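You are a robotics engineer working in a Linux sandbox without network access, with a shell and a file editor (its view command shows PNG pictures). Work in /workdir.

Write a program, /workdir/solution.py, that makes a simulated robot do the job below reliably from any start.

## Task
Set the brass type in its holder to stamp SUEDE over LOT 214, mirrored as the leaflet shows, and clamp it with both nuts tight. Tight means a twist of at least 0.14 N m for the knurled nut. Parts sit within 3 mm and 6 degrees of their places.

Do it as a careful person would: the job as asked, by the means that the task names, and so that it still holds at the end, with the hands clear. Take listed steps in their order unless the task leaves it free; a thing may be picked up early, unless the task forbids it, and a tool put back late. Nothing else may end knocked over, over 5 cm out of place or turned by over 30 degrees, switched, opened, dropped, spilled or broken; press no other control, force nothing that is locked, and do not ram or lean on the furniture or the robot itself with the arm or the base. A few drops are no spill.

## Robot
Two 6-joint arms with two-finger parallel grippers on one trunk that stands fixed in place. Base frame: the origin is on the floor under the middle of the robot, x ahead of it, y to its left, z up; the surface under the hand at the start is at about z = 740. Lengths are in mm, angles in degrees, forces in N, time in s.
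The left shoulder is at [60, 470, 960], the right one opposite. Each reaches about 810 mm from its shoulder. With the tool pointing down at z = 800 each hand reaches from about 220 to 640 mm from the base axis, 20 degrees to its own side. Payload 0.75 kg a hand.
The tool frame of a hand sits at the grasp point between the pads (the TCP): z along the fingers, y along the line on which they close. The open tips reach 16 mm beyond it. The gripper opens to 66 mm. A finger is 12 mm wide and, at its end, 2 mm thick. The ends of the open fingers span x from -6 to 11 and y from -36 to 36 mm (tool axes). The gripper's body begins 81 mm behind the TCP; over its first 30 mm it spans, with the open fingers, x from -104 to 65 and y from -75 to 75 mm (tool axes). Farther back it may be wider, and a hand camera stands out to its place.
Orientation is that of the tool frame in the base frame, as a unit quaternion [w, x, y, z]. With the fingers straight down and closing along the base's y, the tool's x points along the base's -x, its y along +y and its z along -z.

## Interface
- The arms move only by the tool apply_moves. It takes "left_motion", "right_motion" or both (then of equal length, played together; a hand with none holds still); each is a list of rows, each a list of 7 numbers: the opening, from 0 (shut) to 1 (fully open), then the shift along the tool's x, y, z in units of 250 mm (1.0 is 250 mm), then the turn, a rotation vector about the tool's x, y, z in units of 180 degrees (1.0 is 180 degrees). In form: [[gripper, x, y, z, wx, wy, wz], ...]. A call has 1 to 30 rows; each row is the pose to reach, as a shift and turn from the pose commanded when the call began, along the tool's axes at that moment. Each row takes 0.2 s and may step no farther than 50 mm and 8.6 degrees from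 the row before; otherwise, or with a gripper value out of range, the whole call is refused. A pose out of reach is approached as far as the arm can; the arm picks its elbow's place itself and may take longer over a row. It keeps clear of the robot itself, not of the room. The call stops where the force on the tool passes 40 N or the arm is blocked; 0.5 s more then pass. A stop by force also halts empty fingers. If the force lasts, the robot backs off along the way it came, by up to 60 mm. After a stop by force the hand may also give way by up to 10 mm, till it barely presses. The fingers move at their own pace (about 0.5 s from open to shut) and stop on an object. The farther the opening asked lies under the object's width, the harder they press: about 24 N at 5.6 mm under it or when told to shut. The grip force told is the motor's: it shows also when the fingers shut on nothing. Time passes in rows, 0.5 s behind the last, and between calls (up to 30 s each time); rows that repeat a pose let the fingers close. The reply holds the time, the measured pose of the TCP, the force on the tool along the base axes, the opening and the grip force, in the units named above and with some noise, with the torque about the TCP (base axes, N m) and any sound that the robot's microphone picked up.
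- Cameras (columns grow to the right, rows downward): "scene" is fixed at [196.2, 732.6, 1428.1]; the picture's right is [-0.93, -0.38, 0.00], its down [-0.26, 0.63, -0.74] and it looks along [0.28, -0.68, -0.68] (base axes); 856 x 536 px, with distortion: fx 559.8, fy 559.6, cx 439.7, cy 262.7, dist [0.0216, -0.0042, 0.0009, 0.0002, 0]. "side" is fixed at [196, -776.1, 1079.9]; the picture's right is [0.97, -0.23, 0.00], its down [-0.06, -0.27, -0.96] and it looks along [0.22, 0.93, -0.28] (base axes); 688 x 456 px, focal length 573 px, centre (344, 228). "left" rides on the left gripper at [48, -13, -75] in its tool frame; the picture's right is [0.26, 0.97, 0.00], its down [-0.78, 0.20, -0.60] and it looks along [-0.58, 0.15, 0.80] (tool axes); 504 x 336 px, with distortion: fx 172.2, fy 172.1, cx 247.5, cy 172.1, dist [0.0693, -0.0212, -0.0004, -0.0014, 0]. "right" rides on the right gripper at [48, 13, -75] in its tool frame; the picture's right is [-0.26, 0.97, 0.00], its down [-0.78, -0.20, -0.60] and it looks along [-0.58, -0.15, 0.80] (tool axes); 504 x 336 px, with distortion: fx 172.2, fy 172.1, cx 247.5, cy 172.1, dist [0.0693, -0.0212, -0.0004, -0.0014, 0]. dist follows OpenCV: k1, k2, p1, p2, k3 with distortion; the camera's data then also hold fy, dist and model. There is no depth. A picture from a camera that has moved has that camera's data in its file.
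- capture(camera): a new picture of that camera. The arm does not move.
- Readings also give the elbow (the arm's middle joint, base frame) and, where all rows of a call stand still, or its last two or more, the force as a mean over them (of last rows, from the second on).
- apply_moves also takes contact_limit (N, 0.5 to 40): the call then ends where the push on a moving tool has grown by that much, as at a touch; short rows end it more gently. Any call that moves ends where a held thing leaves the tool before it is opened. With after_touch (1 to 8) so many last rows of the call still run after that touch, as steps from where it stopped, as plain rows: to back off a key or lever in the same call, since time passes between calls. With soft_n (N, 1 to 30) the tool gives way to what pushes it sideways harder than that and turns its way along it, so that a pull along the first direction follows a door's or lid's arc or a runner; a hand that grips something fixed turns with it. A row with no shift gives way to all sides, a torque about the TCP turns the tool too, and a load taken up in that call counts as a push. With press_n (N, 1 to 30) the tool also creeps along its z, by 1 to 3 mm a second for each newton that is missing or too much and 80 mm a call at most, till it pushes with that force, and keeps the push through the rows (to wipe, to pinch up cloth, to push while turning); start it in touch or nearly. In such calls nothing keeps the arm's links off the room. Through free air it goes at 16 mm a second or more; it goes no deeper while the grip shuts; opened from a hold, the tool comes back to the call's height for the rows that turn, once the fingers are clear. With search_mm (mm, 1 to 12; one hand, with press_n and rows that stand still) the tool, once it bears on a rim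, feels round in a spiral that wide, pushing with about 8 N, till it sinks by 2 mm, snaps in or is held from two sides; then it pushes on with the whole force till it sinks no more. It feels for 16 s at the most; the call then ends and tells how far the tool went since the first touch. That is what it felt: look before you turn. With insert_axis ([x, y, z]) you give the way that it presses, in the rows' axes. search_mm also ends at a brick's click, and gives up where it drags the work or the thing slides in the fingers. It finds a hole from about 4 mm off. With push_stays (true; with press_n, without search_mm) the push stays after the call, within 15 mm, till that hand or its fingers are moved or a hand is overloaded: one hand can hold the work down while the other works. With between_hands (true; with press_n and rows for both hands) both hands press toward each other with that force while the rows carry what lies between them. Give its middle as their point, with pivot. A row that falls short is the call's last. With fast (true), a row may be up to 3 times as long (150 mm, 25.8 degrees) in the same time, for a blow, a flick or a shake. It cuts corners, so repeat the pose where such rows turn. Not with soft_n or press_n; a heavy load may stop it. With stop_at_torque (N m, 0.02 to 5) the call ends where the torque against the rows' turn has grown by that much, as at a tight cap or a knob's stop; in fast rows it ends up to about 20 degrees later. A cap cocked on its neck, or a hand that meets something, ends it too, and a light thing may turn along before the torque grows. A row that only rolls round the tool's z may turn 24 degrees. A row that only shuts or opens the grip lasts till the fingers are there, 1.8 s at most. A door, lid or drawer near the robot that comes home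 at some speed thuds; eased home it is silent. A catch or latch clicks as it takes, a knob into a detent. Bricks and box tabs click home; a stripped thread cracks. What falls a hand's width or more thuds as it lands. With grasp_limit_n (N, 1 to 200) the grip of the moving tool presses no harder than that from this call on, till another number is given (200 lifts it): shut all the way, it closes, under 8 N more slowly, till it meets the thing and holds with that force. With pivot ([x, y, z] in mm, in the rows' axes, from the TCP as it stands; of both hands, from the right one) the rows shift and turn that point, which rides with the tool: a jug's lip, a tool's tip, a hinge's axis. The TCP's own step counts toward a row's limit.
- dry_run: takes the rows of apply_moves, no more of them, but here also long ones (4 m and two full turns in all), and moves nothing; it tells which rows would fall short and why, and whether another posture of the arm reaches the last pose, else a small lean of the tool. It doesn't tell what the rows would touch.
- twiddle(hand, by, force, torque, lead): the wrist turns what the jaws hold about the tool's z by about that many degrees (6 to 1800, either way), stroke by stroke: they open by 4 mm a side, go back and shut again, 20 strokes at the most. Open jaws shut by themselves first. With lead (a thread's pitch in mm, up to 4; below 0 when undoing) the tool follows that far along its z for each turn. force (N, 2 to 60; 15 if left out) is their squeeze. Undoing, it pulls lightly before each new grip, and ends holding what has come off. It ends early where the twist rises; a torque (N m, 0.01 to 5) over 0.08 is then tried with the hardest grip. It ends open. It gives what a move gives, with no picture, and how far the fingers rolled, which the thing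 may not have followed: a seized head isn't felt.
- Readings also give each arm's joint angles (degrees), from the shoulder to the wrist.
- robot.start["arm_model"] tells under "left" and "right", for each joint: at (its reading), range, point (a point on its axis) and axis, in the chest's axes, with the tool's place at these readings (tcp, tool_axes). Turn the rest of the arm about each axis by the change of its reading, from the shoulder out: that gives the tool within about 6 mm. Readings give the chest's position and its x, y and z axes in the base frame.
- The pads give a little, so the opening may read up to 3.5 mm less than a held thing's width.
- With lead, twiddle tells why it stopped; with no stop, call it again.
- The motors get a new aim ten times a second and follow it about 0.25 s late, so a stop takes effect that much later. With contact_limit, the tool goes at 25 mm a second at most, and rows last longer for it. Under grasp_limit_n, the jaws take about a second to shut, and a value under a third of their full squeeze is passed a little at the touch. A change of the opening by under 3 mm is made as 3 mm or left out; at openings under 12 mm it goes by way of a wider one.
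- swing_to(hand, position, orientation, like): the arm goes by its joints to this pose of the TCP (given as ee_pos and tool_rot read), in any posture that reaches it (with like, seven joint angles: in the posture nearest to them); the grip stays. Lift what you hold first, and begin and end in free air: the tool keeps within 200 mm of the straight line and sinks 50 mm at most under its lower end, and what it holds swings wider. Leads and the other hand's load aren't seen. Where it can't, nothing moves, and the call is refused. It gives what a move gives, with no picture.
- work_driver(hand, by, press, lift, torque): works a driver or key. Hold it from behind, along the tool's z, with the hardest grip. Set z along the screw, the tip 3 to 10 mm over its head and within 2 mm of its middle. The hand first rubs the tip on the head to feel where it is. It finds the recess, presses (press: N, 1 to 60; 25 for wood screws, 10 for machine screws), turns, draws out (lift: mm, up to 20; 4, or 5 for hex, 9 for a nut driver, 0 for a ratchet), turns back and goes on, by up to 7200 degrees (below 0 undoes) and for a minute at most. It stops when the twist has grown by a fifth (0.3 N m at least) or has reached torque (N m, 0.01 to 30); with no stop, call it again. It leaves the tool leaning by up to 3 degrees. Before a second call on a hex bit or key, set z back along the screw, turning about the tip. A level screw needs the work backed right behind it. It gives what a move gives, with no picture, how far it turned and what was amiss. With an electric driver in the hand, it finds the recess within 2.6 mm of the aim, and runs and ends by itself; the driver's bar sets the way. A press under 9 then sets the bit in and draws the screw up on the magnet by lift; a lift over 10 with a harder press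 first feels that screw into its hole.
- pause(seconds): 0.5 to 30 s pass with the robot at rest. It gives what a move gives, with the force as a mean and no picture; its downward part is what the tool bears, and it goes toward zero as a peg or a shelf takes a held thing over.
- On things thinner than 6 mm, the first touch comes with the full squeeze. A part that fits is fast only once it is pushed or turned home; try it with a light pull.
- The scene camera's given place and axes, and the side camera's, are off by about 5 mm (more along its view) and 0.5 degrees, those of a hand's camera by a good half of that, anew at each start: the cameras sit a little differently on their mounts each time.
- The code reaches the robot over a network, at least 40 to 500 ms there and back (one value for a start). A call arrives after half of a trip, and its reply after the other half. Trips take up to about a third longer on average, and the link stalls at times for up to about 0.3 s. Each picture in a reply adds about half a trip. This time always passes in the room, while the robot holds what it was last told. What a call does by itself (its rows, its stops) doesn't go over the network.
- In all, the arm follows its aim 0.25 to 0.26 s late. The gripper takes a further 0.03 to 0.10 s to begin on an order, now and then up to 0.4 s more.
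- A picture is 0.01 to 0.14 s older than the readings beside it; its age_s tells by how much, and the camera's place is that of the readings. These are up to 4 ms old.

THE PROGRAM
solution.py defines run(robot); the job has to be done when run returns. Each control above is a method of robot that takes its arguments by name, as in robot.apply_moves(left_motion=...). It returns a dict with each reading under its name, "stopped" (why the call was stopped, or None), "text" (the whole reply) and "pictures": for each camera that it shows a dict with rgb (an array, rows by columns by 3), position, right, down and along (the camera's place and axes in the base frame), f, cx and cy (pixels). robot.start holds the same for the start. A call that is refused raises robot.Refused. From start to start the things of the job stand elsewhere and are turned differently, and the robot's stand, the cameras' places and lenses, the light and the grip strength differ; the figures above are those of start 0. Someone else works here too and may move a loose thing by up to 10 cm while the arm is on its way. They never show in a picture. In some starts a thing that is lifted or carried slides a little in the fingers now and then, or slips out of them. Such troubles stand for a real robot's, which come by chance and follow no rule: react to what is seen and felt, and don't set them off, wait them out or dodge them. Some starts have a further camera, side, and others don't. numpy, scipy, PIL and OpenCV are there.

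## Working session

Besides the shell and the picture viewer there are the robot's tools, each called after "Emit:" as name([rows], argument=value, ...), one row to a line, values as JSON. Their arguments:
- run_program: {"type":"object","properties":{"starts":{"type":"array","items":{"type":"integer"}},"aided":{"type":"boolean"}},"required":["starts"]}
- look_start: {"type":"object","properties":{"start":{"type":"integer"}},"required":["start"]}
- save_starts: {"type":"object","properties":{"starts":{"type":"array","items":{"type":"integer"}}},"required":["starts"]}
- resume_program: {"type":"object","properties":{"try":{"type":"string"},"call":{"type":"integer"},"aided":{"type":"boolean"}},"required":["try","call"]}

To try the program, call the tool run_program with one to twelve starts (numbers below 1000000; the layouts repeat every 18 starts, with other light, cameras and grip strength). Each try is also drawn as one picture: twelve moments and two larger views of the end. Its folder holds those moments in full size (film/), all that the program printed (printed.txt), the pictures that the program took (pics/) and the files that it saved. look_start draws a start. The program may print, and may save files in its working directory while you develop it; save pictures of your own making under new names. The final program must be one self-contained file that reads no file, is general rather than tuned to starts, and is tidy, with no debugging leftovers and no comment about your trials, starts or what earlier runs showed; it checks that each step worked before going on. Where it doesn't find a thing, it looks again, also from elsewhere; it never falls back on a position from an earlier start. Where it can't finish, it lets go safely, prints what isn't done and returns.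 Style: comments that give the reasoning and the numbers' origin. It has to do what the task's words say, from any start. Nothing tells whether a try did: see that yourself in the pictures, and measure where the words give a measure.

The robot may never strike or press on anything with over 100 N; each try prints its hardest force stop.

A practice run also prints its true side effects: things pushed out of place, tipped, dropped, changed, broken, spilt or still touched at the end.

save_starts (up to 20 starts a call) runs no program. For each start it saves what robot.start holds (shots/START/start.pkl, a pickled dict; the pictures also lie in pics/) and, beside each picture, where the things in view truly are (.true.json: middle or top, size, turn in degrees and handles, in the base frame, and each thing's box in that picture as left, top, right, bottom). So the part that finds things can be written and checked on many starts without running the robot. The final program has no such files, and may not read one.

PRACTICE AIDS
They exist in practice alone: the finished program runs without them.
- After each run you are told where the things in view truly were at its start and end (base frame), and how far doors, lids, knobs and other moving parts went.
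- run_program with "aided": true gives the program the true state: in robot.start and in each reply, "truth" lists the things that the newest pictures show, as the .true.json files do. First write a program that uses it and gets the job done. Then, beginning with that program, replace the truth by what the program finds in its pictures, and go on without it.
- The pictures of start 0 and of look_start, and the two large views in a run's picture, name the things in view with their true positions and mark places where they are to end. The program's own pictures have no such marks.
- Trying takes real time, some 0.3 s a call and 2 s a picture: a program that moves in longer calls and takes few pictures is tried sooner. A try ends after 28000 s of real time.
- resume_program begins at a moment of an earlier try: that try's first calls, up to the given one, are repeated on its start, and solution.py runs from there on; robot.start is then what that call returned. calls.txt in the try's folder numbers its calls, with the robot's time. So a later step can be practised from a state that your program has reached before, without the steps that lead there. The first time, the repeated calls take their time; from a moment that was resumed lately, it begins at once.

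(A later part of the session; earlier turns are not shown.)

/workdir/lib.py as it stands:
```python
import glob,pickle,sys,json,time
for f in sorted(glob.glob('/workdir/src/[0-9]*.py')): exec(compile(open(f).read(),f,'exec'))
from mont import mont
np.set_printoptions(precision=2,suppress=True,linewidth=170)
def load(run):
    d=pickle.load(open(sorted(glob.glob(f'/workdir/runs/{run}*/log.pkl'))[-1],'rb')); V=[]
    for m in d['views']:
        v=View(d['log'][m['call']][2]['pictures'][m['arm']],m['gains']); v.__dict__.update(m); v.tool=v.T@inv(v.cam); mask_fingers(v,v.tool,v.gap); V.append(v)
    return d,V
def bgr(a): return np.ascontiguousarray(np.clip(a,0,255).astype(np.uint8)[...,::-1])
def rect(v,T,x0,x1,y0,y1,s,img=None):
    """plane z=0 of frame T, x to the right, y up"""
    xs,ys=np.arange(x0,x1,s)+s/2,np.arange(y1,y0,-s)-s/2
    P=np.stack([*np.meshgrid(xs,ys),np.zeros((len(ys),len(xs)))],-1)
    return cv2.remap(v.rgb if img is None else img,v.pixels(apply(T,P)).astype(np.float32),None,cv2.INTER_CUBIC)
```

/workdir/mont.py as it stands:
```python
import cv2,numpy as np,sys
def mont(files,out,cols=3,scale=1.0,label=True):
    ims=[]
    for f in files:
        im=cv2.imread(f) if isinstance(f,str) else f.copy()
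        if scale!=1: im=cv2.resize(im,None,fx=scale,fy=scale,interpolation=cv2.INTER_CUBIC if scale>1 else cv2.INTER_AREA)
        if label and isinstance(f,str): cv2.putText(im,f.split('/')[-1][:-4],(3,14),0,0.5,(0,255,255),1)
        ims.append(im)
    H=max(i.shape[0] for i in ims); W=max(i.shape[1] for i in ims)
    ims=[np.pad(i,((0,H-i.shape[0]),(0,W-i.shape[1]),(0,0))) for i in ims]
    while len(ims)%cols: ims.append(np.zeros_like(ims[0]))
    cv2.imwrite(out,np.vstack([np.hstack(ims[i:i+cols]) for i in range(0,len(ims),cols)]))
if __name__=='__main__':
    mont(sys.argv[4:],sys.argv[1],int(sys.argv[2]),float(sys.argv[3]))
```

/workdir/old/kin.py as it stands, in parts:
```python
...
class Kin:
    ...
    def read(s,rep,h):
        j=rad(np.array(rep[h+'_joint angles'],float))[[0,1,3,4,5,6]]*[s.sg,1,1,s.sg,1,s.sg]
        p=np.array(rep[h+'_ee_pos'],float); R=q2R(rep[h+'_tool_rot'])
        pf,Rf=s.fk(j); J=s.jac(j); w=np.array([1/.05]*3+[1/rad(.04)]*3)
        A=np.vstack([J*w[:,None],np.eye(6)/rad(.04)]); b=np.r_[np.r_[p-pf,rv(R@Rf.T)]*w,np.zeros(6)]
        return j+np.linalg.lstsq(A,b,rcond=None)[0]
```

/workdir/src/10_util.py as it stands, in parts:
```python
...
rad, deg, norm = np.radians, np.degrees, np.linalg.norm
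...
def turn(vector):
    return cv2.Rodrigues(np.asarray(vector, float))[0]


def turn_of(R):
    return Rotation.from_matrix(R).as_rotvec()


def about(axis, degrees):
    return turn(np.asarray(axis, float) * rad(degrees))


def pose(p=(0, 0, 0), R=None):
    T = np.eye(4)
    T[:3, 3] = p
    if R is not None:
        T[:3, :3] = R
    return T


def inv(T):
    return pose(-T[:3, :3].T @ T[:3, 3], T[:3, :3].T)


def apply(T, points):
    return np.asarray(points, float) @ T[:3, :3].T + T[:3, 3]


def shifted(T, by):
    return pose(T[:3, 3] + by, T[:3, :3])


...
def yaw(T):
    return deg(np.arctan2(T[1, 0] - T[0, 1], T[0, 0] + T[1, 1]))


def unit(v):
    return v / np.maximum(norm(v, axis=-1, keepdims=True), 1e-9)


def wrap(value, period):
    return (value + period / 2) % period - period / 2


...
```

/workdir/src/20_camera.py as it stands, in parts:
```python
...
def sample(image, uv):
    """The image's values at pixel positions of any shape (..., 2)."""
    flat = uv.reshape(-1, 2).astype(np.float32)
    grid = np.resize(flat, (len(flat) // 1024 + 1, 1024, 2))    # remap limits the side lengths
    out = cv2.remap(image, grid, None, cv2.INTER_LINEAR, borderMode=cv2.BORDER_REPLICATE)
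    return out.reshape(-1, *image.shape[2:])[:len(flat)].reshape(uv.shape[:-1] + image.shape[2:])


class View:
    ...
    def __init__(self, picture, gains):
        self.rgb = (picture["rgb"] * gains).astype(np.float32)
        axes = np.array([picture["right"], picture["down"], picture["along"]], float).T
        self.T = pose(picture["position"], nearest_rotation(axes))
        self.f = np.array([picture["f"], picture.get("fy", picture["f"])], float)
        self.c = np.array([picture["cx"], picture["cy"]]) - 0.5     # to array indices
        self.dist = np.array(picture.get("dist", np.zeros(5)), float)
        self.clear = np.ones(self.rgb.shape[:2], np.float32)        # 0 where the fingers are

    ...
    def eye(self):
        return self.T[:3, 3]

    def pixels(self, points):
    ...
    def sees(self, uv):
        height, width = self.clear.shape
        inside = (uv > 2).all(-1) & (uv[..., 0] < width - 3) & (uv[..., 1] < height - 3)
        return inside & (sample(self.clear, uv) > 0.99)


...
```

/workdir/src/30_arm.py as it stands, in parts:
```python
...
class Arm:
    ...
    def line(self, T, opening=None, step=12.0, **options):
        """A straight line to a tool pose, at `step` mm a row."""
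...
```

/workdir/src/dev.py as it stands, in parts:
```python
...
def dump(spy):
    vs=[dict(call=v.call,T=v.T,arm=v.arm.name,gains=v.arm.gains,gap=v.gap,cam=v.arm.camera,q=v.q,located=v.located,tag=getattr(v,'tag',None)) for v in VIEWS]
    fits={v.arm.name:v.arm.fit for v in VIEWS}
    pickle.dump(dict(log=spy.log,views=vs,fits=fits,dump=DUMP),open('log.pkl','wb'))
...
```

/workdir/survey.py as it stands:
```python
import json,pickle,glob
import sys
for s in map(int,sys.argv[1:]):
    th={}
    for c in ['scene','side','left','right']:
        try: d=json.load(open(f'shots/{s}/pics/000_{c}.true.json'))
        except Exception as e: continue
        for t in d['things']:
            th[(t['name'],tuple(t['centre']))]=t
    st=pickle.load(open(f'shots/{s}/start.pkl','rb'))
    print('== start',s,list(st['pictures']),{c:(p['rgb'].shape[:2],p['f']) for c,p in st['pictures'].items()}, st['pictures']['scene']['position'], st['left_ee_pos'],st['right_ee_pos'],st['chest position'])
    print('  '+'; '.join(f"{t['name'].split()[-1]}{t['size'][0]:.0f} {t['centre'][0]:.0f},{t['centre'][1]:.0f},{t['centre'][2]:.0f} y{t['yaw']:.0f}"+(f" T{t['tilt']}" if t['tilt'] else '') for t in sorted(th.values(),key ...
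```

Emit:
run_program(starts=[0,3], aided=true)

```text
start 0: the program ran to its end; ended at 644 s after 297 calls; force stops 0; side effects: none; picture: runs/010_start0/film.png
truly, at the start (base frame, mm): type holder middle [375.0, 50.0, 759.0], turned -8.0 degrees; brass type middle [342.0, -41.0, 753.0], turned 138.0 degrees; brass type middle [538.0, 245.0, 753.0], turned 177.0 degrees; brass type middle [587.0, -142.0, 753.0], turned -11.0 degrees; brass type middle [541.0, 339.0, 753.0], turned -7.0 degrees; brass type middle [281.0, 394.0, 753.0], turned -89.0 degrees; brass type middle [315.0, -152.0, 753.0], turned -3.0 degrees; brass type middle [329.0, 293.0, 753.0], turned 4.0 degrees; brass type middle [521.0, -95.0, 753.0], turned -120.0 degrees; spacer block middle [484.0, 307.0, 750.0], turned -131.0 degrees; brass type middle [308.0, 201.0, 753.0], turned -166.0 degrees; brass type middle [512.0, -155.0, 753.0], turned 16.0 degrees; brass type middle [363.0, 155.0, 753.0], turned 41.0 degrees; clamp bar middle [535.0, 70.0, 758.0], turned -90.0 degrees; knurled nut middle [467.0, 413.0, 751.0], turned -118.0 degrees; knurled nut middle [388.0, -304.0, 744.0], turned 95.0 degrees
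truly, at the end (base frame, mm): type holder middle [375.0, 50.0, 759.0], turned -8.0 degrees; brass type middle [342.0, -41.0, 753.0], turned 138.0 degrees; brass type middle [538.0, 245.0, 753.0], turned 177.0 degrees; brass type middle [587.0, -142.0, 753.0], turned -11.0 degrees; brass type middle [541.0, 339.0, 753.0], turned -7.0 degrees; brass type middle [281.0, 394.0, 753.0], turned -89.0 degrees; brass type middle [315.0, -152.0, 753.0], turned -3.0 degrees; brass type middle [329.0, 293.0, 753.0], turned 4.0 degrees; brass type middle [521.0, -95.0, 753.0], turned -120.0 degrees; spacer block middle [484.0, 307.0, 750.0], turned -131.0 degrees; brass type middle [308.0, 201.0, 753.0], turned -166.0 degrees; brass type middle [512.0, -155.0, 753.0], turned 16.0 degrees; brass type middle [363.0, 155.0, 753.0], turned 41.0 degrees; clamp bar middle [535.0, 70.0, 758.0], turned -90.0 degrees; knurled nut middle [467.0, 413.0, 751.0], turned -118.0 degrees; knurled nut middle [388.0, -304.0, 744.0], turned 95.0 degrees
left 8 [-0.09  0.01 -0.19  0.06  0.35 -3.85 -0.14  0.13 -0.16 -0.03] [  2.04  -1.36  -3.93 -17.57  29.64  -1.  ]
right 7 [-0.33 -0.02 -0.19  1.05  0.44 -1.1  -0.17  0.01 -0.2   0.  ] [  0.75  -2.38   4.47 -18.47  29.17  -0.32]
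clamp bar [517.43  19.64 758.  ] 0
type holder [436.65  68.5  759.  ] 2
type holder [397.04  74.07 759.  ] 5
type holder [357.43  79.64 759.  ] 5
type holder [317.82  85.2  759.  ] 5
type holder [278.21  90.77 759.  ] 5
clamp bar [517.43  99.64 758.  ] 0
clamp bar [517.43 179.64 758.  ] 0
brass type [345.43 184.64 753.  ] 5
brass type [290.43 230.64 753.  ] 5
brass type [520.43 274.64 753.  ] 0
brass type [311.43 322.64 753.  ] 4
spacer block [466.43 336.64 750.  ] 3
brass type [523.43 368.64 753.  ] 0
brass type [263.43 423.64 753.  ] 3
knurled nut [449.43 442.64 751.  ] 4
knurled nut [ 370.43 -274.36  744.  ] 4
brass type [ 494.43 -125.36  753.  ] 1
brass type [ 297.43 -122.36  753.  ] 5
brass type [ 569.43 -112.36  753.  ] 0
brass type [503.43 -65.36 753.  ] 0
brass type [324.43 -11.36 753.  ] 5

start 3: the program ran to its end; ended at 681 s after 299 calls; force stops 0; side effects: none; picture: runs/010_start3/film.png
truly, at the start (base frame, mm): type holder middle [487.0, 6.0, 759.0], turned -83.0 degrees; brass type middle [538.0, -233.0, 763.0], turned 113.0 degrees; brass type middle [349.0, 345.0, 753.0], turned -76.0 degrees; brass type middle [335.0, -152.0, 753.0], turned 3.0 degrees; brass type middle [695.0, 227.0, 753.0], turned -82.0 degrees; brass type middle [673.0, 280.0, 753.0], turned -70.0 degrees; brass type middle [346.0, -218.0, 753.0], turned -136.0 degrees; brass type middle [362.0, 210.0, 753.0], turned -173.0 degrees; brass type middle [391.0, 51.0, 753.0], turned -100.0 degrees; spacer block middle [581.0, 303.0, 750.0], turned 161.0 degrees; brass type middle [365.0, -52.0, 753.0], turned -79.0 degrees; brass type middle [373.0, -136.0, 753.0], turned -99.0 degrees; brass type middle [404.0, 123.0, 753.0], turned -90.0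 degrees; clamp bar middle [599.0, 59.0, 758.0], turned -98.0 degrees; knurled nut middle [455.0, 320.0, 754.0], turned -2.0 degrees; knurled nut middle [362.0, -269.0, 744.0], turned 53.0 degrees
truly, at the end (base frame, mm): type holder middle [487.0, 6.0, 759.0], turned -83.0 degrees; brass type middle [538.0, -233.0, 763.0], turned 113.0 degrees; brass type middle [349.0, 345.0, 753.0], turned -76.0 degrees; brass type middle [335.0, -152.0, 753.0], turned 3.0 degrees; brass type middle [695.0, 227.0, 753.0], turned -82.0 degrees; brass type middle [673.0, 280.0, 753.0], turned -70.0 degrees; brass type middle [346.0, -218.0, 753.0], turned -136.0 degrees; brass type middle [362.0, 210.0, 753.0], turned -173.0 degrees; brass type middle [391.0, 51.0, 753.0], turned -100.0 degrees; spacer block middle [581.0, 303.0, 750.0], turned 161.0 degrees; brass type middle [365.0, -52.0, 753.0], turned -79.0 degrees; brass type middle [373.0, -136.0, 753.0], turned -99.0 degrees; brass type middle [404.0, 123.0, 753.0], turned -90.0 degrees; clamp bar middle [599.0, 59.0, 758.0], turned -98.0 degrees; knurled nut middle [455.0, 320.0, 754.0], turned -2.0 degrees; knurled nut middle [389.0, -196.0, 744.0], turned 44.0 degrees
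left 8 [ 0.69 -0.21  0.26 -2.53 -0.26  2.71 -0.13 -0.15 -0.04  0.05] [ -4.26  -1.87  -1.18 -17.05 -17.43   0.35]
right 7 [ 0.3   0.06 -0.03 -1.15  2.61  0.06 -0.15 -0.32 -0.13 -0.01] [  0.78   1.59   0.95  -8.72 -20.57   0.29]
type holder [469.95 -11.43 759.  ] 0
type holder [465.07  28.27 759.  ] 2
brass type [373.95  33.57 753.  ] 5
clamp bar [581.95  41.57 758.  ] 0
type holder [460.2   67.97 759.  ] 4
brass type [386.95 105.57 753.  ] 5
clamp bar [593.08 120.79 758.  ] 0
brass type [344.95 192.57 753.  ] 5
brass type [677.95 209.57 753.  ] 0
brass type [655.95 262.57 753.  ] 0
spacer block [563.95 285.57 750.  ] 0
knurled nut [437.95 302.57 754.  ] 4
brass type [331.95 327.57 753.  ] 4
knurled nut [ 344.95 -286.43  744.  ] 4
brass type [ 520.95 -250.43  763.  ] 4
brass type [ 328.95 -235.43  753.  ] 5
brass type [ 317.95 -169.43  753.  ] 5
brass type [ 355.95 -153.43  753.  ] 5
type holder [479.7  -90.83 759.  ] 3
brass type [347.95 -69.43 753.  ] 5
type holder [474.82 -51.13 759.  ] 2
clamp bar [570.81 -37.65 758.  ] 0
```

```bash
cd /workdir && python3 -c "
from lib import *
d,V=load('010_start0')
vs=[v for v in V if v.tag and v.tag[0]=='type holder']
print([int(v.located is not None) for v in vs], np.mean([v.located is not None for v in V]))
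mont([bgr(v.rgb[:230]) for v in vs[0:22:4]],'v/a.png',2,1.5)
"
```

```text
[1, 1, 1, 1, 1, 1, 1, 1, 1, 1, 1, 1, 1, 1, 1, 1, 1, 1, 1, 1, 1, 1] 0.9868421052631579
```

View /workdir/v/a.png

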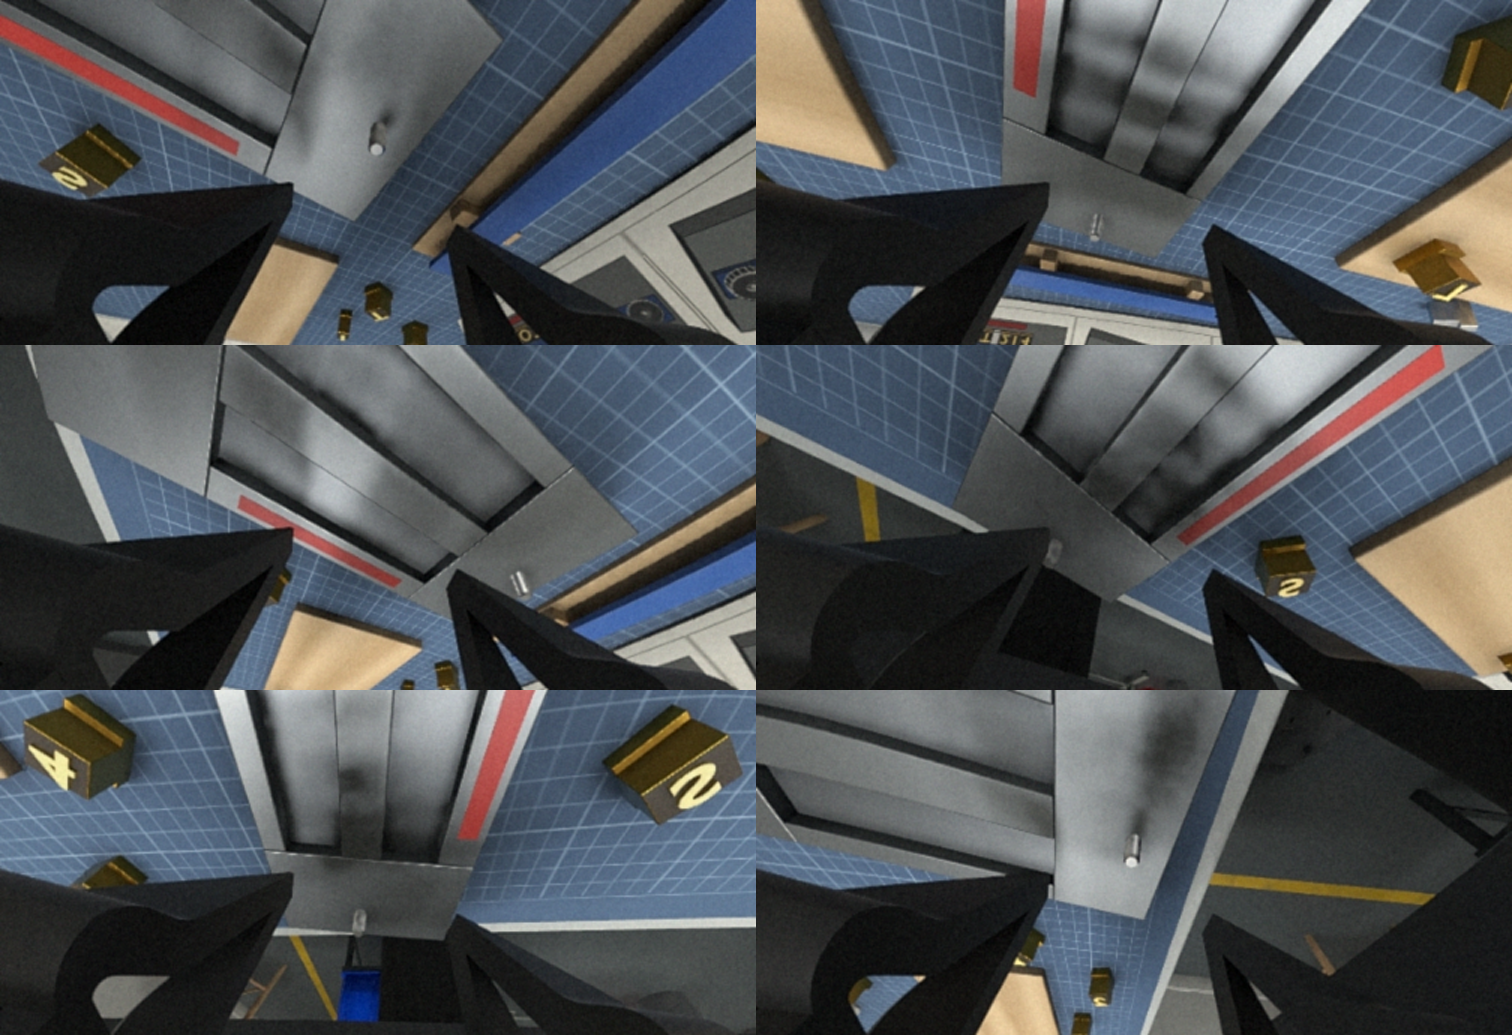

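```bash
cd /workdir && cat >> lib.py <<'E'
def gridded(im,x0,x1,y0,y1,s,step=10,gam=1.0,lines=False):
    im=bgr(255*(np.clip(im,0,255)/255)**gam)
    for x in range(int(np.ceil(x0/step))*step,int(x1),step):
        u=int((x-x0)/s); cv2.line(im,(u,0),(u,im.shape[0] if lines else 14),(0,200,255) if x==0 else (0,200,0),1); cv2.putText(im,str(x),(u+1,10),0,.33,(0,0,255))
    for y in range(int(np.ceil(y0/step))*step,int(y1),step):
        u=int((y1-y)/s); cv2.line(im,(0,u),(im.shape[1] if lines else 14,u),(0,200,255) if y==0 else (0,200,0),1); cv2.putText(im,str(y),(0,u-1),0,.33,(0,0,255))
    return im
def stack(vs,T,x0,x1,y0,y1,s,pw=2):
    acc=0;W=0
    xs,ys=np.arange(x0,x1,s)+s/2,np.arange(y1,y0,-s)-s/2
    P=apply(T,np.stack([*np.meshgrid(xs,ys),np.zeros((len(ys),len(xs)))],-1))
    for v in vs:
        uv=v.pixels(P).astype(np.float32); d=v.eye-P; r=norm(d,axis=-1)
        w=v.sees(uv)*(np.maximum(d@T[:3,2],0)/r**2*100)**pw
        acc=acc+w[...,None]*cv2.remap(v.rgb,uv,None,cv2.INTER_CUBIC); W=W+w
    return (acc/(W[...,None]+1e-9)).astype(np.float32)
E
cat > m3.py <<'E'
from lib import *
d,V=load('010_start0')
vs=[v for v in V if v.tag and v.tag[0]=='type holder']
c=vs[10].tag[1]; print(c)
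# height by sharpness of the stripe
for z in np.arange(761,766.1,.5):
    im=stack(vs,pose([357.4,79.6,z],about(Z,-8)),-50,50,-50,-25,.2)
    red=im[...,0]-im[...,1]; print(z,'%.2f'%np.sqrt((np.gradient(red)[0]**2).mean()),end='; ')
im=stack(vs,pose([357.4,79.6,764],about(Z,-8)),-105,105,-50,50,.15,4)
cv2.imwrite('v/a.png',gridded(im,-105,105,-50,50,.15))
E
python3 m3.py
```

```text
[357.43  79.64 759.  ]
761.0 2.20; 761.5 2.30; 762.0 2.42; 762.5 2.56; 763.0 2.71; 763.5 2.85; 764.0 2.95; 764.5 2.98; 765.0 2.93; 765.5 2.82; 766.0 2.69; 
```

View /workdir/v/a.png

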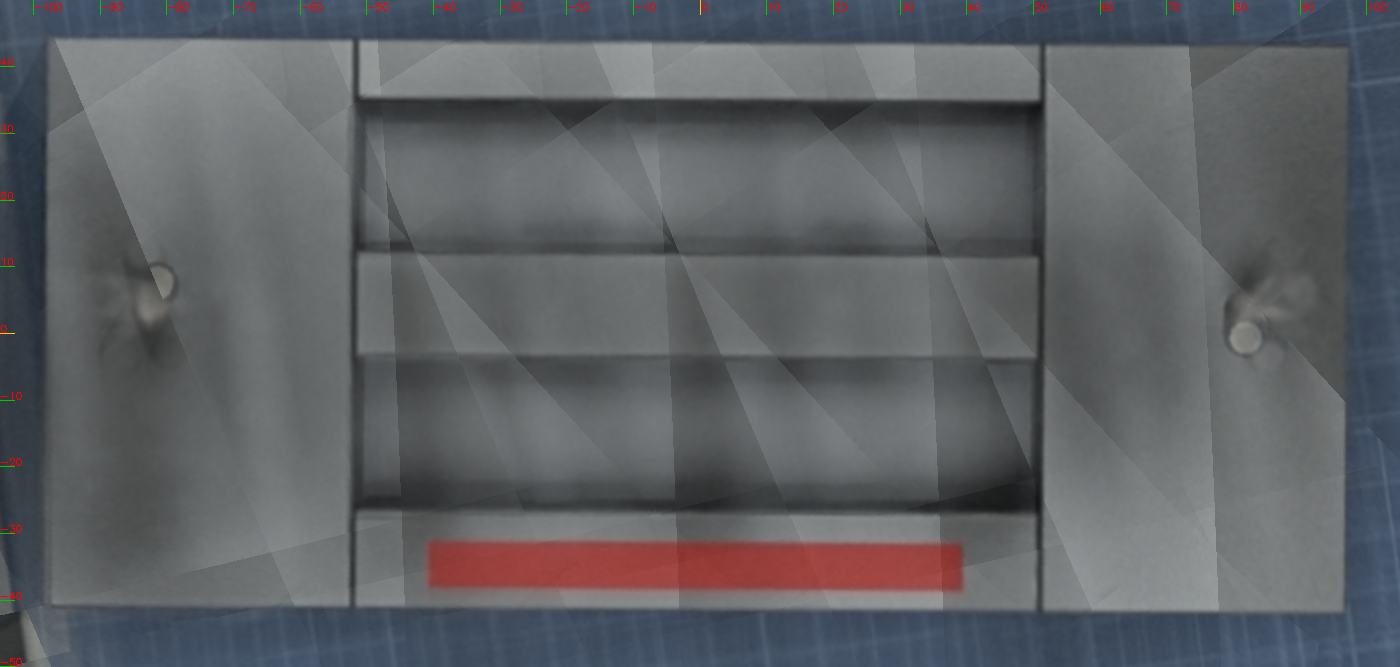

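```bash
cd /workdir && cat >> lib.py <<'E'
def facing(v,c,half=24,n=160):
    """virtual upright camera aimed at c"""
    d=unit(c-v.eye); r=unit(np.cross(d,Z)); u=np.cross(r,d)
    return rect(v,pose(c,np.array([r,u,-d]).T),-half,half,-half,half,2*half/n)
E
cat > m4.py <<'E'
from lib import *
out=[]
d,V=load('010_start0')
G={}
for v in V:
    if v.tag and v.tag[0]!='type holder': G.setdefault(tuple(v.tag[1]),[]).append(v)
for c,vs in G.items():
    if len(vs)<3: continue
    row=[bgr(255*(np.clip(facing(v,np.array(c),22,150),0,255)/255)**.7) for v in vs][:5]
    out+=row+[np.zeros_like(row[0])]*(5-len(row))
mont(out,'v/a.png',10,1)
E
python3 m4.py
```

```text
(no output)
```

View /workdir/v/a.png

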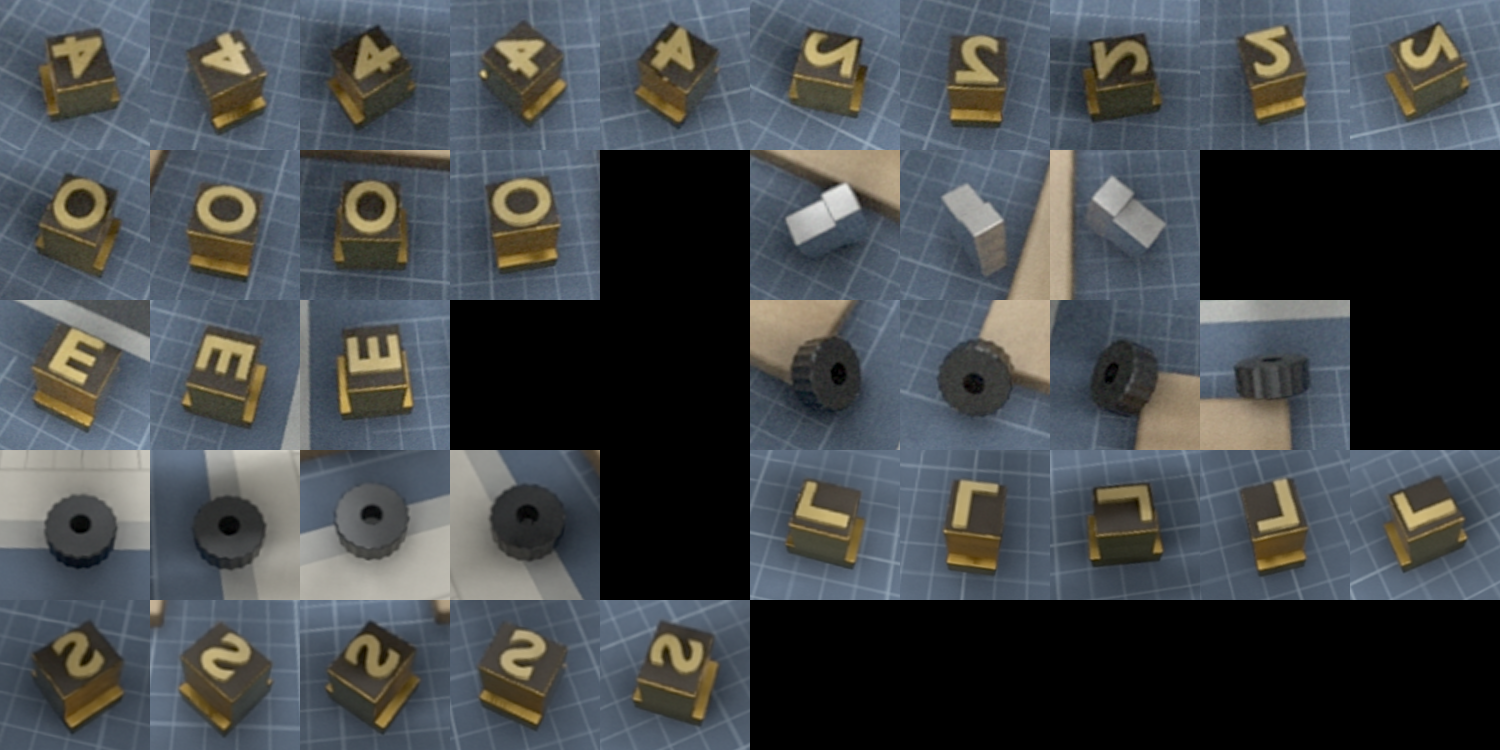

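```bash
cd /workdir && cat > src/40_shapes.py <<'E'


# ---------------------------------------------------------------- shapes

def outline_marks(outline, z, spacing):
    """Points along a closed outline at height z, each with the outline's direction there."""
    corners = np.c_[outline, np.full(len(outline), z)]
    return np.vstack([line_marks(a, b, spacing) for a, b in zip(corners, np.roll(corners, -1, 0))])


def line_marks(a, b, spacing):
    a, b = np.asarray(a, float), np.asarray(b, float)
    count = max(round(norm(b - a) / spacing), 1)
    return np.c_[a + np.outer((np.arange(count) + 0.5) / count, b - a), [unit(b - a)] * count]


def rectangle(x0, x1, y0, y1):
    return np.array([[x0, y0], [x1, y0], [x1, y1], [x0, y1]], float)


def circle(diameter, x=0.0, y=0.0, corners=20):
    a = np.arange(corners) * 2 * np.pi / corners
    return np.c_[x + np.cos(a) * diameter / 2, y + np.sin(a) * diameter / 2]


class Prism:
    """A convex outline (anticlockwise) drawn up from z0 to z1."""

    def __init__(self, outline, z0, z1):
        self.outline, self.z0, self.z1 = outline, z0, z1
        self.corners = np.vstack([np.c_[outline, np.full(len(outline), z)] for z in (z0, z1)])
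        sides = unit(np.roll(outline, -1, 0) - outline)[:, ::-1] * [1, -1]
        self.normals = np.vstack([np.c_[sides, np.zeros(len(sides))], Z, -Z])
        self.offsets = (self.corners @ self.normals.T).max(0)

    def edges(self, spacing):
        uprights = self.outline if len(self.outline) == 4 else []
        return np.vstack([outline_marks(self.outline, z, spacing) for z in (self.z0, self.z1)]
                         + [line_marks([*c, self.z0], [*c, self.z1], spacing) for c in uprights])

    def distance(self, points):
        """Beyond the nearest face; negative inside."""
        return (points @ self.normals.T - self.offsets).max(-1)

    def hides(self, points, eye):
        """Whether the lines of sight from the eye to the points pass through the solid."""
        room, rate = self.offsets - 0.15 - points @ self.normals.T, (eye - points) @ self.normals.T
        reach = room / np.where(abs(rate) < 1e-9, 1e-9, rate)
        return np.where(rate < 0, reach, 0).max(1) < np.where(rate >= 0, reach, 1).min(1)


class Shape:
    """Convex parts, and marks (point and direction) on the edges that a picture shows."""

    def __init__(self, parts, marks):
        self.parts, self.marks = parts, np.vstack(marks)
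        self.corners = np.vstack([part.corners for part in parts])

    def distance(self, points):
        return np.min([part.distance(points) for part in self.parts], axis=0)

    def hides(self, points, eye):
        return np.any([part.hides(points, eye) for part in self.parts], axis=0)
E
cat > src/45_fit.py <<'E'


# ---------------------------------------------------------------- fitting shapes to pictures

def edge_offsets(view, shape, T, reach):
    """For each visible mark: how far the strongest nearby edge lies from it (px), how clear
    that edge is (0 to 1), the mark's place, and its pixel shift per mm of movement."""
    marks = shape.marks[~shape.hides(shape.marks[:, :3], apply(inv(T), view.eye))]
    points = apply(T, marks[:, :3])
    uv = view.pixels(points)
    keep = view.sees(uv)
    points, uv, marks = points[keep], uv[keep], marks[keep]
    if len(points) < 4:
        return np.zeros(0), np.zeros(0), np.zeros((0, 3)), np.zeros((0, 3))
    shifts = (view.pixels(points[:, None] + 0.1 * np.eye(3)) - uv[:, None]) / 0.1
    along = unit(np.einsum("ni,nij->nj", marks[:, 3:] @ T[:3, :3].T, shifts))
    normal = along[:, ::-1] * [1, -1]
    steps = np.arange(-reach - 1.5, reach + 1.6, 0.5)
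    line = uv[:, None] + steps[:, None] * normal[:, None]
    colour = sum(sample(view.tone, line + k * along[:, None]) for k in (-1, 0, 1)) / 3
    contrast = norm(colour[:, 4:] - colour[:, :-4], axis=-1) * view.sees(line[:, 2:-2])
    steps, middle = steps[3:-3], contrast[:, 1:-1]
    peaks = middle * (middle >= contrast[:, :-2]) * (middle >= contrast[:, 2:])
    best = np.argmax(peaks * np.exp(-(steps / reach) ** 2), axis=1)
    rows = np.arange(len(best))
    before, top, after = (contrast[rows, best + k] for k in range(3))
    offset = steps[best] + 0.25 * (before - after) / np.minimum(before - 2 * top + after, -1e-6)
    clarity = peaks[rows, best] ** 2 / (peaks[rows, best] ** 2 + 2.0 ** 2)
    return offset.clip(-reach, reach), clarity, points, np.einsum("nij,nj->ni", shifts, normal)


def refine(views, shape, T, freedom, reaches=(5, 4, 3, 2, 2, 2)):
    """Moves a shape onto the edges in the views; returns its pose and how well they match.

    `freedom` gives how far it may be off: mm along, then degrees about, its own axes.
    """
    start = T
    spread = np.maximum(np.r_[freedom[:3], rad(freedom[3:])], 1e-5)
    for reach in reaches:
        offset, clarity, points, gain = map(np.concatenate, zip(
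            *(edge_offsets(view, shape, T, reach) for view in views)))
        if len(offset) < 10:
            return start, 0.0
        R = start[:3, :3]
        J = np.c_[gain @ R, np.cross(points - T[:3, 3], gain) @ R]
        moved = np.r_[(T - start)[:3, 3] @ R, turn_of(R.T @ T[:3, :3])]
        step = np.zeros(6)
        for _ in range(3):
            w = clarity / (1 + ((offset - J @ step) / (0.4 * reach)) ** 2) ** 2
            step = np.linalg.solve((J.T * w) @ J + np.diag(spread ** -2),
                                   J.T @ (w * offset) - moved / spread ** 2)
        T = pose(T[:3, 3] + R @ step[:3], turn(R @ step[3:]) @ T[:3, :3])
    return T, np.mean(clarity * np.exp(-(offset - J @ step) ** 2 / 1.5))
E
python3 - <<'E'
import re
s=open('/workdir/src/20_camera.py').read()
s=s.replace('''        axes = np.array([picture["right"]''','''        self.tone = np.sqrt(self.rgb)                               # evens out dark and bright edges
        axes = np.array([picture["right"]''')
open('/workdir/src/20_camera.py','w').write(s)
E
cat >> lib.py <<'E'
def overlay(v,shape,T,half=22,n=220,gam=.7,c=None):
    c=T[:3,3] if c is None else c
    d=unit(c-v.eye); r=unit(np.cross(d,Z)); u=np.cross(r,d); F=pose(c,np.array([r,u,-d]).T)
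    im=bgr(255*(np.clip(rect(v,F,-half,half,-half,half,2*half/n),0,255)/255)**gam)
    if shape is None: return im
    m=shape.marks[~shape.hides(shape.marks[:,:3],apply(inv(T),v.eye))]
    P=apply(inv(F)@T,m[:,:3]); e=apply(inv(F),v.eye); P=P[:,:2]*e[2]/(e[2]-P[:,2:])
    for x,y in P:
        i,j=int((half-y)*n/2/half),int((x+half)*n/2/half)
        if 0<=i<n and 0<=j<n: im[i,j]=(0,0,255) if n<200 else (0,255,0)
    return im
def groups(run):
    d,V=load(run); G={}
    for v in V:
        if v.tag: G.setdefault(tuple(v.tag[1]),[]).append(v)
    out=[]
    for t in d['dump']['truth']:
        c=np.array(t['centre'])+d['dump']['off']
        vs=[v for k in G for v in G[k] if v.tag[0]==t['name'] and norm(np.array(k)-c)<(3 if t['size'][0]<100 else 100)]
        out.append((t,c,vs))
    return out,V
E
cat > m5.py <<'E'
from lib import *
def mk(w,body=16,foot=22,fh=8,h=26):
    a=Prism(rectangle(-w/2,w/2,-foot/2,foot/2),-13,-13+fh); b=Prism(rectangle(-w/2,w/2,-body/2,body/2),-13+fh,-13+h)
    m=np.vstack([a.edges(1.5),b.edges(1.5)]); m=m[~((abs(m[:,2]+13-fh)<.01)&(abs(m[:,1])<body/2-.01))]
    return Shape([a,b],[m])
items=[]
for run in ('010_start0','010_start3'):
    for t,c,vs in groups(run)[0]:
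        if t['name']=='brass type' and len(vs)>=3:
            T=pose(c,about(Z,t['yaw'])); w=t['size'][0]
            if run[-1]=='3' and vs[0].arm=='right': T=shifted(T,[8,-3,0])
            T2,sc=refine(vs,mk(w),T,np.array([5,5,0,0,0,5]),(6,6,5,4,3,2,2,2)); items.append((w,T2,vs,t)); print(w,(T2-T)[:3,3],'%.1f %.2f'%(wrap(yaw(T2)-t['yaw'],360),sc))
pickle.dump([(w,T,t) for w,T,vs,t in items],open('items.pkl','wb'))
for name,vals in dict(body=[15,15.5,16,16.5,17],foot=[21,21.5,22,22.5,23],fh=[7,8,8.5,9,10],h=[25,25.5,26,26.5,27]).items():
    print(name,[(x,round(np.mean([refine(vs,mk(w,**{name:x}),T,np.array([1,1,0,0,0,1]),(2,))[1] for w,T,vs,t in items]),3)) for x in vals])
print('dw',[(x,round(np.mean([refine(vs,mk(w+x),T,np.array([1,1,0,0,0,1]),(2,))[1] for w,T,vs,t in items]),3)) for x in (-1,-.5,0,.5,1)])
mont([overlay(v,mk(w),T,20,240) for w,T,vs,t in items[:2] for v in vs[:5]],'v/a.png',5,1)
E
python3 m5.py
```

```text
20.0 [-0.11  0.48  0.  ] 0.8 0.39
19.0 [-0.18  0.62 -0.  ] 0.5 0.52
15.0 [-0.31  0.18 -0.  ] 0.4 0.44
18.0 [-0.72  1.14 -0.  ] 0.9 0.47
15.0 [-1.02  0.88 -0.  ] 0.4 0.49
17.0 [-0.58  1.09  0.  ] -0.1 0.39
20.0 [-0.11  0.12  0.  ] -0.6 0.08
22.0 [-0.94 -2.59 -0.  ] -0.6 0.48
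19.0 [ 0.21  0.79 -0.  ] -0.9 0.20
15.0 [ 0.45 -0.81 -0.  ] -0.2 0.16
18.0 [-0.76 -0.18 -0.  ] -0.7 0.28
16.0 [-0.93 -2.08 -0.  ] 0.0 0.51
15.0 [ 0.23 -0.13 -0.  ] 4.1 0.15
12.0 [-0.6   0.09 -0.  ] 5.7 0.16
17.0 [-0.63 -2.06 -0.  ] 0.4 0.48
body [(15, np.float64(0.332)), (15.5, np.float64(0.346)), (16, np.float64(0.348)), (16.5, np.float64(0.333)), (17, np.float64(0.311))]
foot [(21, np.float64(0.334)), (21.5, np.float64(0.349)), (22, np.float64(0.348)), (22.5, np.float64(0.327)), (23, np.float64(0.298))]
fh [(7, np.float64(0.346)), (8, np.float64(0.348)), (8.5, np.float64(0.341)), (9, np.float64(0.331)), (10, np.float64(0.31))]
h [(25, np.float64(0.358)), (25.5, np.float64(0.355)), (26, np.float64(0.348)), (26.5, np.float64(0.337)), (27, np.float64(0.326))]
dw [(-1, np.float64(0.345)), (-0.5, np.float64(0.358)), (0, np.float64(0.348)), (0.5, np.float64(0.318)), (1, np.float64(0.287))]
```

View /workdir/v/a.png

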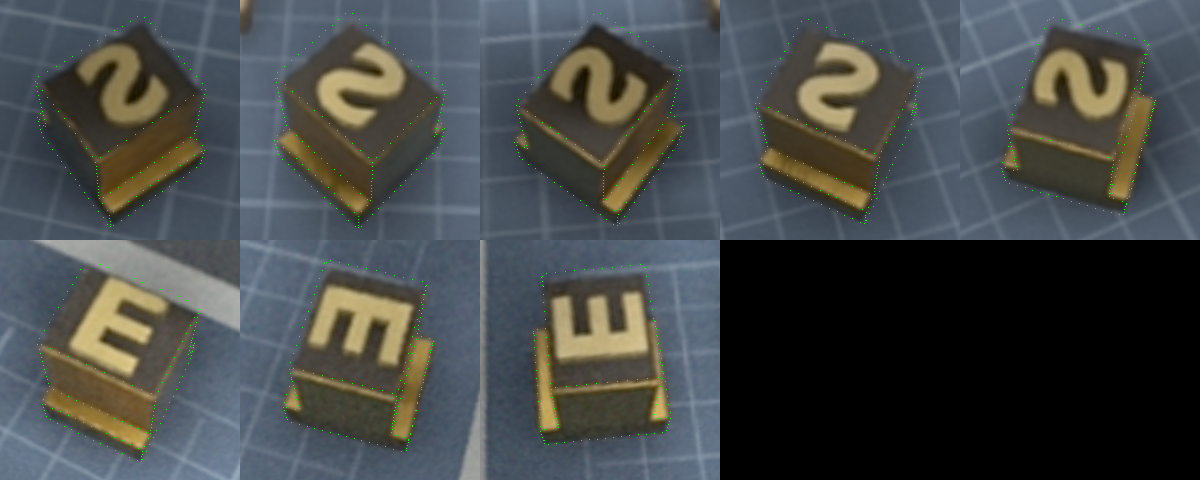

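```bash
cd /workdir && cat > m6.py <<'E'
from lib import *
exec(open('m5.py').read().split('items=[]')[0].split('\n',1)[1])
G,V=groups('010_start3')
for v in V:
    if v.arm=='right' and not v.tag: print(v.located is not None and v.located[:3,3], v.T[:3,3])
out=[]
for t,c,vs in G:
    if t['name']=='brass type' and len(vs)>=3 and vs[0].arm=='right' and len(out)<10:
        T=pose(c+[8,-3,0],about(Z,t['yaw'])); out+=[overlay(v,mk(t['size'][0]),T,30,200) for v in vs[:5]]; print([v.located is not None for v in vs])
mont(out,'v/a.png',7,1)
E
python3 m6.py
```

```text
[-24.32 -46.32 934.26] [325.68 -96.32 934.26]
[-42.55 -24.94 933.35] [ 407.45 -174.94  933.35]
[  9.01  -8.36 908.94] [ 359.01 -158.36  908.94]
[ -9.45 -35.23 924.5 ] [390.55 -85.23 924.5 ]
[  4.57  -4.07 927.32] [ 354.57 -304.07  927.32]
[-13.41  -5.36 946.93] [ 336.59 -105.36  946.93]
[ 398.76 -205.8   947.2 ] [ 398.76 -205.8   947.2 ]
[True, True, True, True]
[True, True, True, True, True]
[True, True, True, True, True]
```

View /workdir/v/a.png

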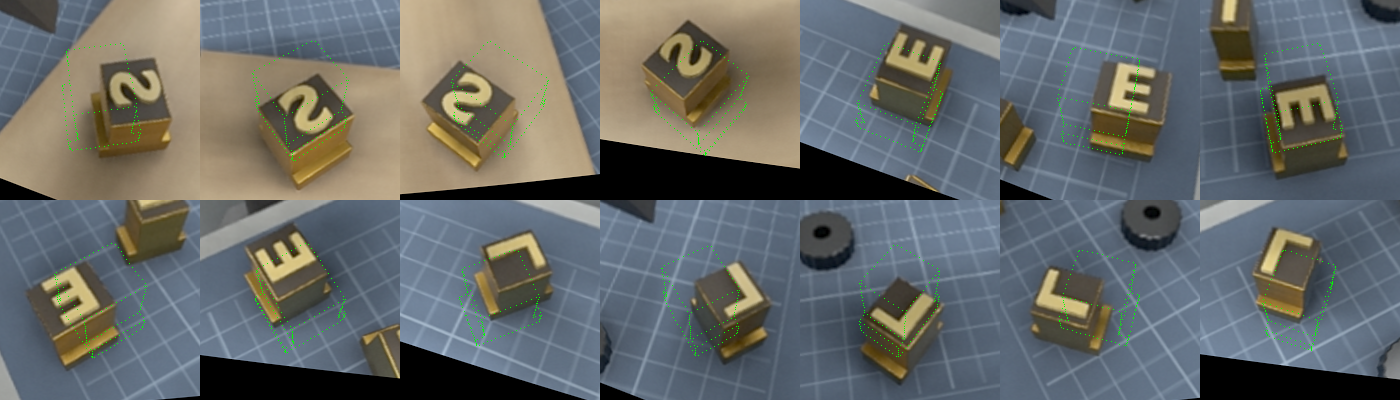

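```bash
cd /workdir && python3 survey.py 1 2 4 5 6 7 8 9 10 11 12 13 14 15 16 17 | grep -v == | sed 's/type//g; s/,753//g; s/,744//g' | cut -c1-420
```

```text
  12 568,-32 y-7; 15 418,-17,763 y76; 15 417,539,748 y150 T90; 16 549,19,748 y2 T90; 17 553,307 y-31; 18 662,388 y-100; 19 375,-48 y168; 19 467,-14,763 y96; 20 568,-106 y-123; 22 350,294 y-82; 22 445,261 y60; bar190 576,160,758 y-84; nut22 367,413 y-78; nut22 351,-139 y171; block9 581,354,750 y-103; holder196 413,146,759 y159
  12 352,-293 y-128; 15 323,-154 y-93; 15 308,378 y-71; 16 374,-101 y-100; 17 545,-105,763 y113; 18 549,416 y-75; 19 573,-206,750 y-70 T99; 19 332,-24 y-29; 20 317,94 y88; 22 326,284 y-43; 22 551,295 y-49; bar190 534,104,758 y-83; nut22 293,147 y-79; nut22 313,36 y11; block9 632,249,750 y-25; holder196 416,55,759 y-87
  12 478,253 y52; 15 326,156 y22; 15 436,530 y-72; 16 598,-115 y-171; 17 301,-110 y136; 18 291,314 y85; 19 527,4 y-16; 19 290,101 y56; 20 602,-190 y-39; 22 336,226 y-170; 22 557,503 y151; bar190 533,173,758 y-89; nut22 307,440 y-79; nut22 545,-48 y-25; block9 418,302,760 y172; holder196 407,170,759 y-90
  12 605,-229 y36; 15 442,-176,763 y153; 15 361,321 y-54; 16 363,71 y-174; 17 417,-35 y153; 18 452,196,763 y-104; 19 487,-373,750 y158 T99; 19 335,186 y106; 20 356,-193 y36; 22 382,117 y-136; 22 646,319 y124; bar190 591,34,758 y-84; nut22 603,242 y145; nut22 580,-165 y101; block9 439,357,760 y-102; holder196 490,15,759 y-89
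  12 568,-176 y-49; 15 538,70 y-154; 15 624,268 y122; 16 618,-189 y23; 17 346,-253 y-66; 18 348,221 y113; 19 337,18 y2; 19 351,124 y61; 20 387,-168,750 y172 T90; 22 576,215 y-82; 22 355,282 y-43; bar190 604,57,758 y-94; nut22 452,211,750 y-166 T90; nut22 598,-121 y124; block9 629,410,750 y-42; holder196 456,72,759 y-93
  12 467,63 y-77; 15 557,-18 y-129; 15 524,281 y43; 16 492,113 y168; 17 330,-167 y-152; 18 564,331 y-107; 19 439,108 y5; 19 515,412 y93; 20 460,-117,763 y144; 22 578,447 y154; 22 329,399 y31; bar190 552,151,758 y-90; nut22 631,488 y89; nut22 509,-153 y176; block9 474,408,760 y-143; holder196 400,200,759 y-1
  12 471,-43 y126; 15 379,-230,763 y109; 15 306,209 y140; 16 385,-75,763 y-135; 17 466,-122 y93; 18 444,430 y-161; 19 295,164 y12; 19 306,319 y-174; 20 616,-196 y2; 22 317,451 y171; 22 546,303 y44; bar190 541,89,758 y-95; nut22 351,124 y165; nut22 560,-224 y68; block9 357,227 y143 T90; holder196 390,48,759 y1
  12 291,-218 y176; 15 403,-135,763 y126; 15 284,405 y-85; 16 551,-149 y-150; 17 612,-180 y111; 18 554,205 y-174; 19 489,81 y109; 19 333,234 y-116; 20 336,-232 y-13; 22 496,358 y56; 22 286,295 y-76; bar190 555,62,758 y-97; nut22 332,297 y-20; nut22 318,-103 y46; block9 556,325,750 y149; holder196 369,76,759 y-99
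  12 617,-41 y-77; 15 572,-89 y65; 15 379,332 y-5; 16 481,-188,763 y148; 17 459,-2,748 y101 T90; 18 566,256 y-82; 19 502,55 y83; 19 408,37 y0; 20 618,-171 y45; 22 350,424 y108; 22 577,331 y-161; bar190 593,123,758 y-100; nut22 624,403 y143; nut22 359,-5 y-1; block9 394,84,750 y-41; holder196 437,184,759 y-174
  12 332,-52 y7; 15 543,-42 y107; 15 633,345 y38; 16 401,-45,763 y-79; 17 497,217 y-119; 18 602,400 y11; 19 504,-167 y-91; 19 446,343,763 y113; 20 413,182 y6; 22 577,283 y-160; 22 550,452,751 y-45 T90; bar190 576,137,758 y-83; nut22 368,462 y-52; nut22 586,-107 y148; block9 382,232,750 y172; holder196 419,88,759 y-173
  12 547,-71,746 y-64 T90; 15 338,-191 y-35; 15 388,231 y24; 16 357,-46 y103; 17 372,114 y-107; 18 595,287 y126; 19 617,-50 y33; 19 636,417 y53; 20 570,-53 y106; 22 401,173 y-55; 22 625,367 y16; bar190 569,121,758 y-84; nut22 450,359,754 y-66; nut22 574,-109 y144; block9 396,35,750 y-100; holder196 478,115,759 y-91
  12 322,-112 y-122; 15 541,-108 y-167; 15 308,154 y-144; 16 522,11 y4; 17 536,-42 y-155; 18 554,315 y-153; 19 578,-172 y-32; 19 552,405 y-11; 20 371,-57,763 y-47; 22 523,454 y19; 22 505,326 y-111; bar190 545,147,758 y-84; nut22 432,488 y148; nut22 489,-235 y-76; block9 336,312,750 y8; holder196 422,130,759 y-77
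  12 632,-244 y-154; 15 293,-254 y36; 15 429,199,763 y97; 16 513,-249 y-175; 17 306,-55 y-47; 18 308,294 y-110; 19 489,30 y-175; 19 489,100 y53; 20 292,-188 y-152; 22 297,238 y-111; 22 523,167 y-25; bar190 535,-30,758 y-90; nut22 510,227 y137; nut22 296,-360 y129; block9 282,53,750 y-127; holder196 409,-38,759 y-91
  12 514,-143,763 y-61; 15 376,-152 y-45; 15 604,314 y-119; 16 389,10 y92; 17 567,-74 y152; 18 360,311 y-177; 19 526,128 y152; 19 550,539 y152; 20 383,106 y147; 22 368,199 y24; 22 398,530,763 y-79; bar190 588,121,758 y-83; nut22 473,304 y143; nut22 514,-81,754 y15; block9 524,67,750 y-162; holder196 457,170,759 y-90
  12 365,-91 y38; 15 442,-157,763 y-52; 15 472,268,763 y-171; 16 539,-297 y-39; 17 498,-253,748 y73 T90; 18 341,74 y114; 19 586,-286 y-131; 19 278,81 y-165; 20 378,-261,763 y-97; 22 514,140 y-126; 22 443,216,763 y-143; bar190 536,-51,758 y-94; nut22 308,171 y-116; nut22 521,-207 y-130; block9 524,182,750 y96; holder196 445,-16,759 y-88
  12 485,-56 y88; 15 581,-44 y170; 15 579,94 y-14; 16 416,-73 y-92; 17 594,-283,763 y156; 18 388,58 y156; 19 444,-150 y-114; 19 530,373,763 y89; 20 421,-212 y-98; 22 623,258,756 y-142 T33; 22 422,343 y55; bar190 657,73,758 y-93; nut22 712,344 y-157; nut22 402,-154 y98; block9 567,433,760 y-104; holder196 501,83,759 y92
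```

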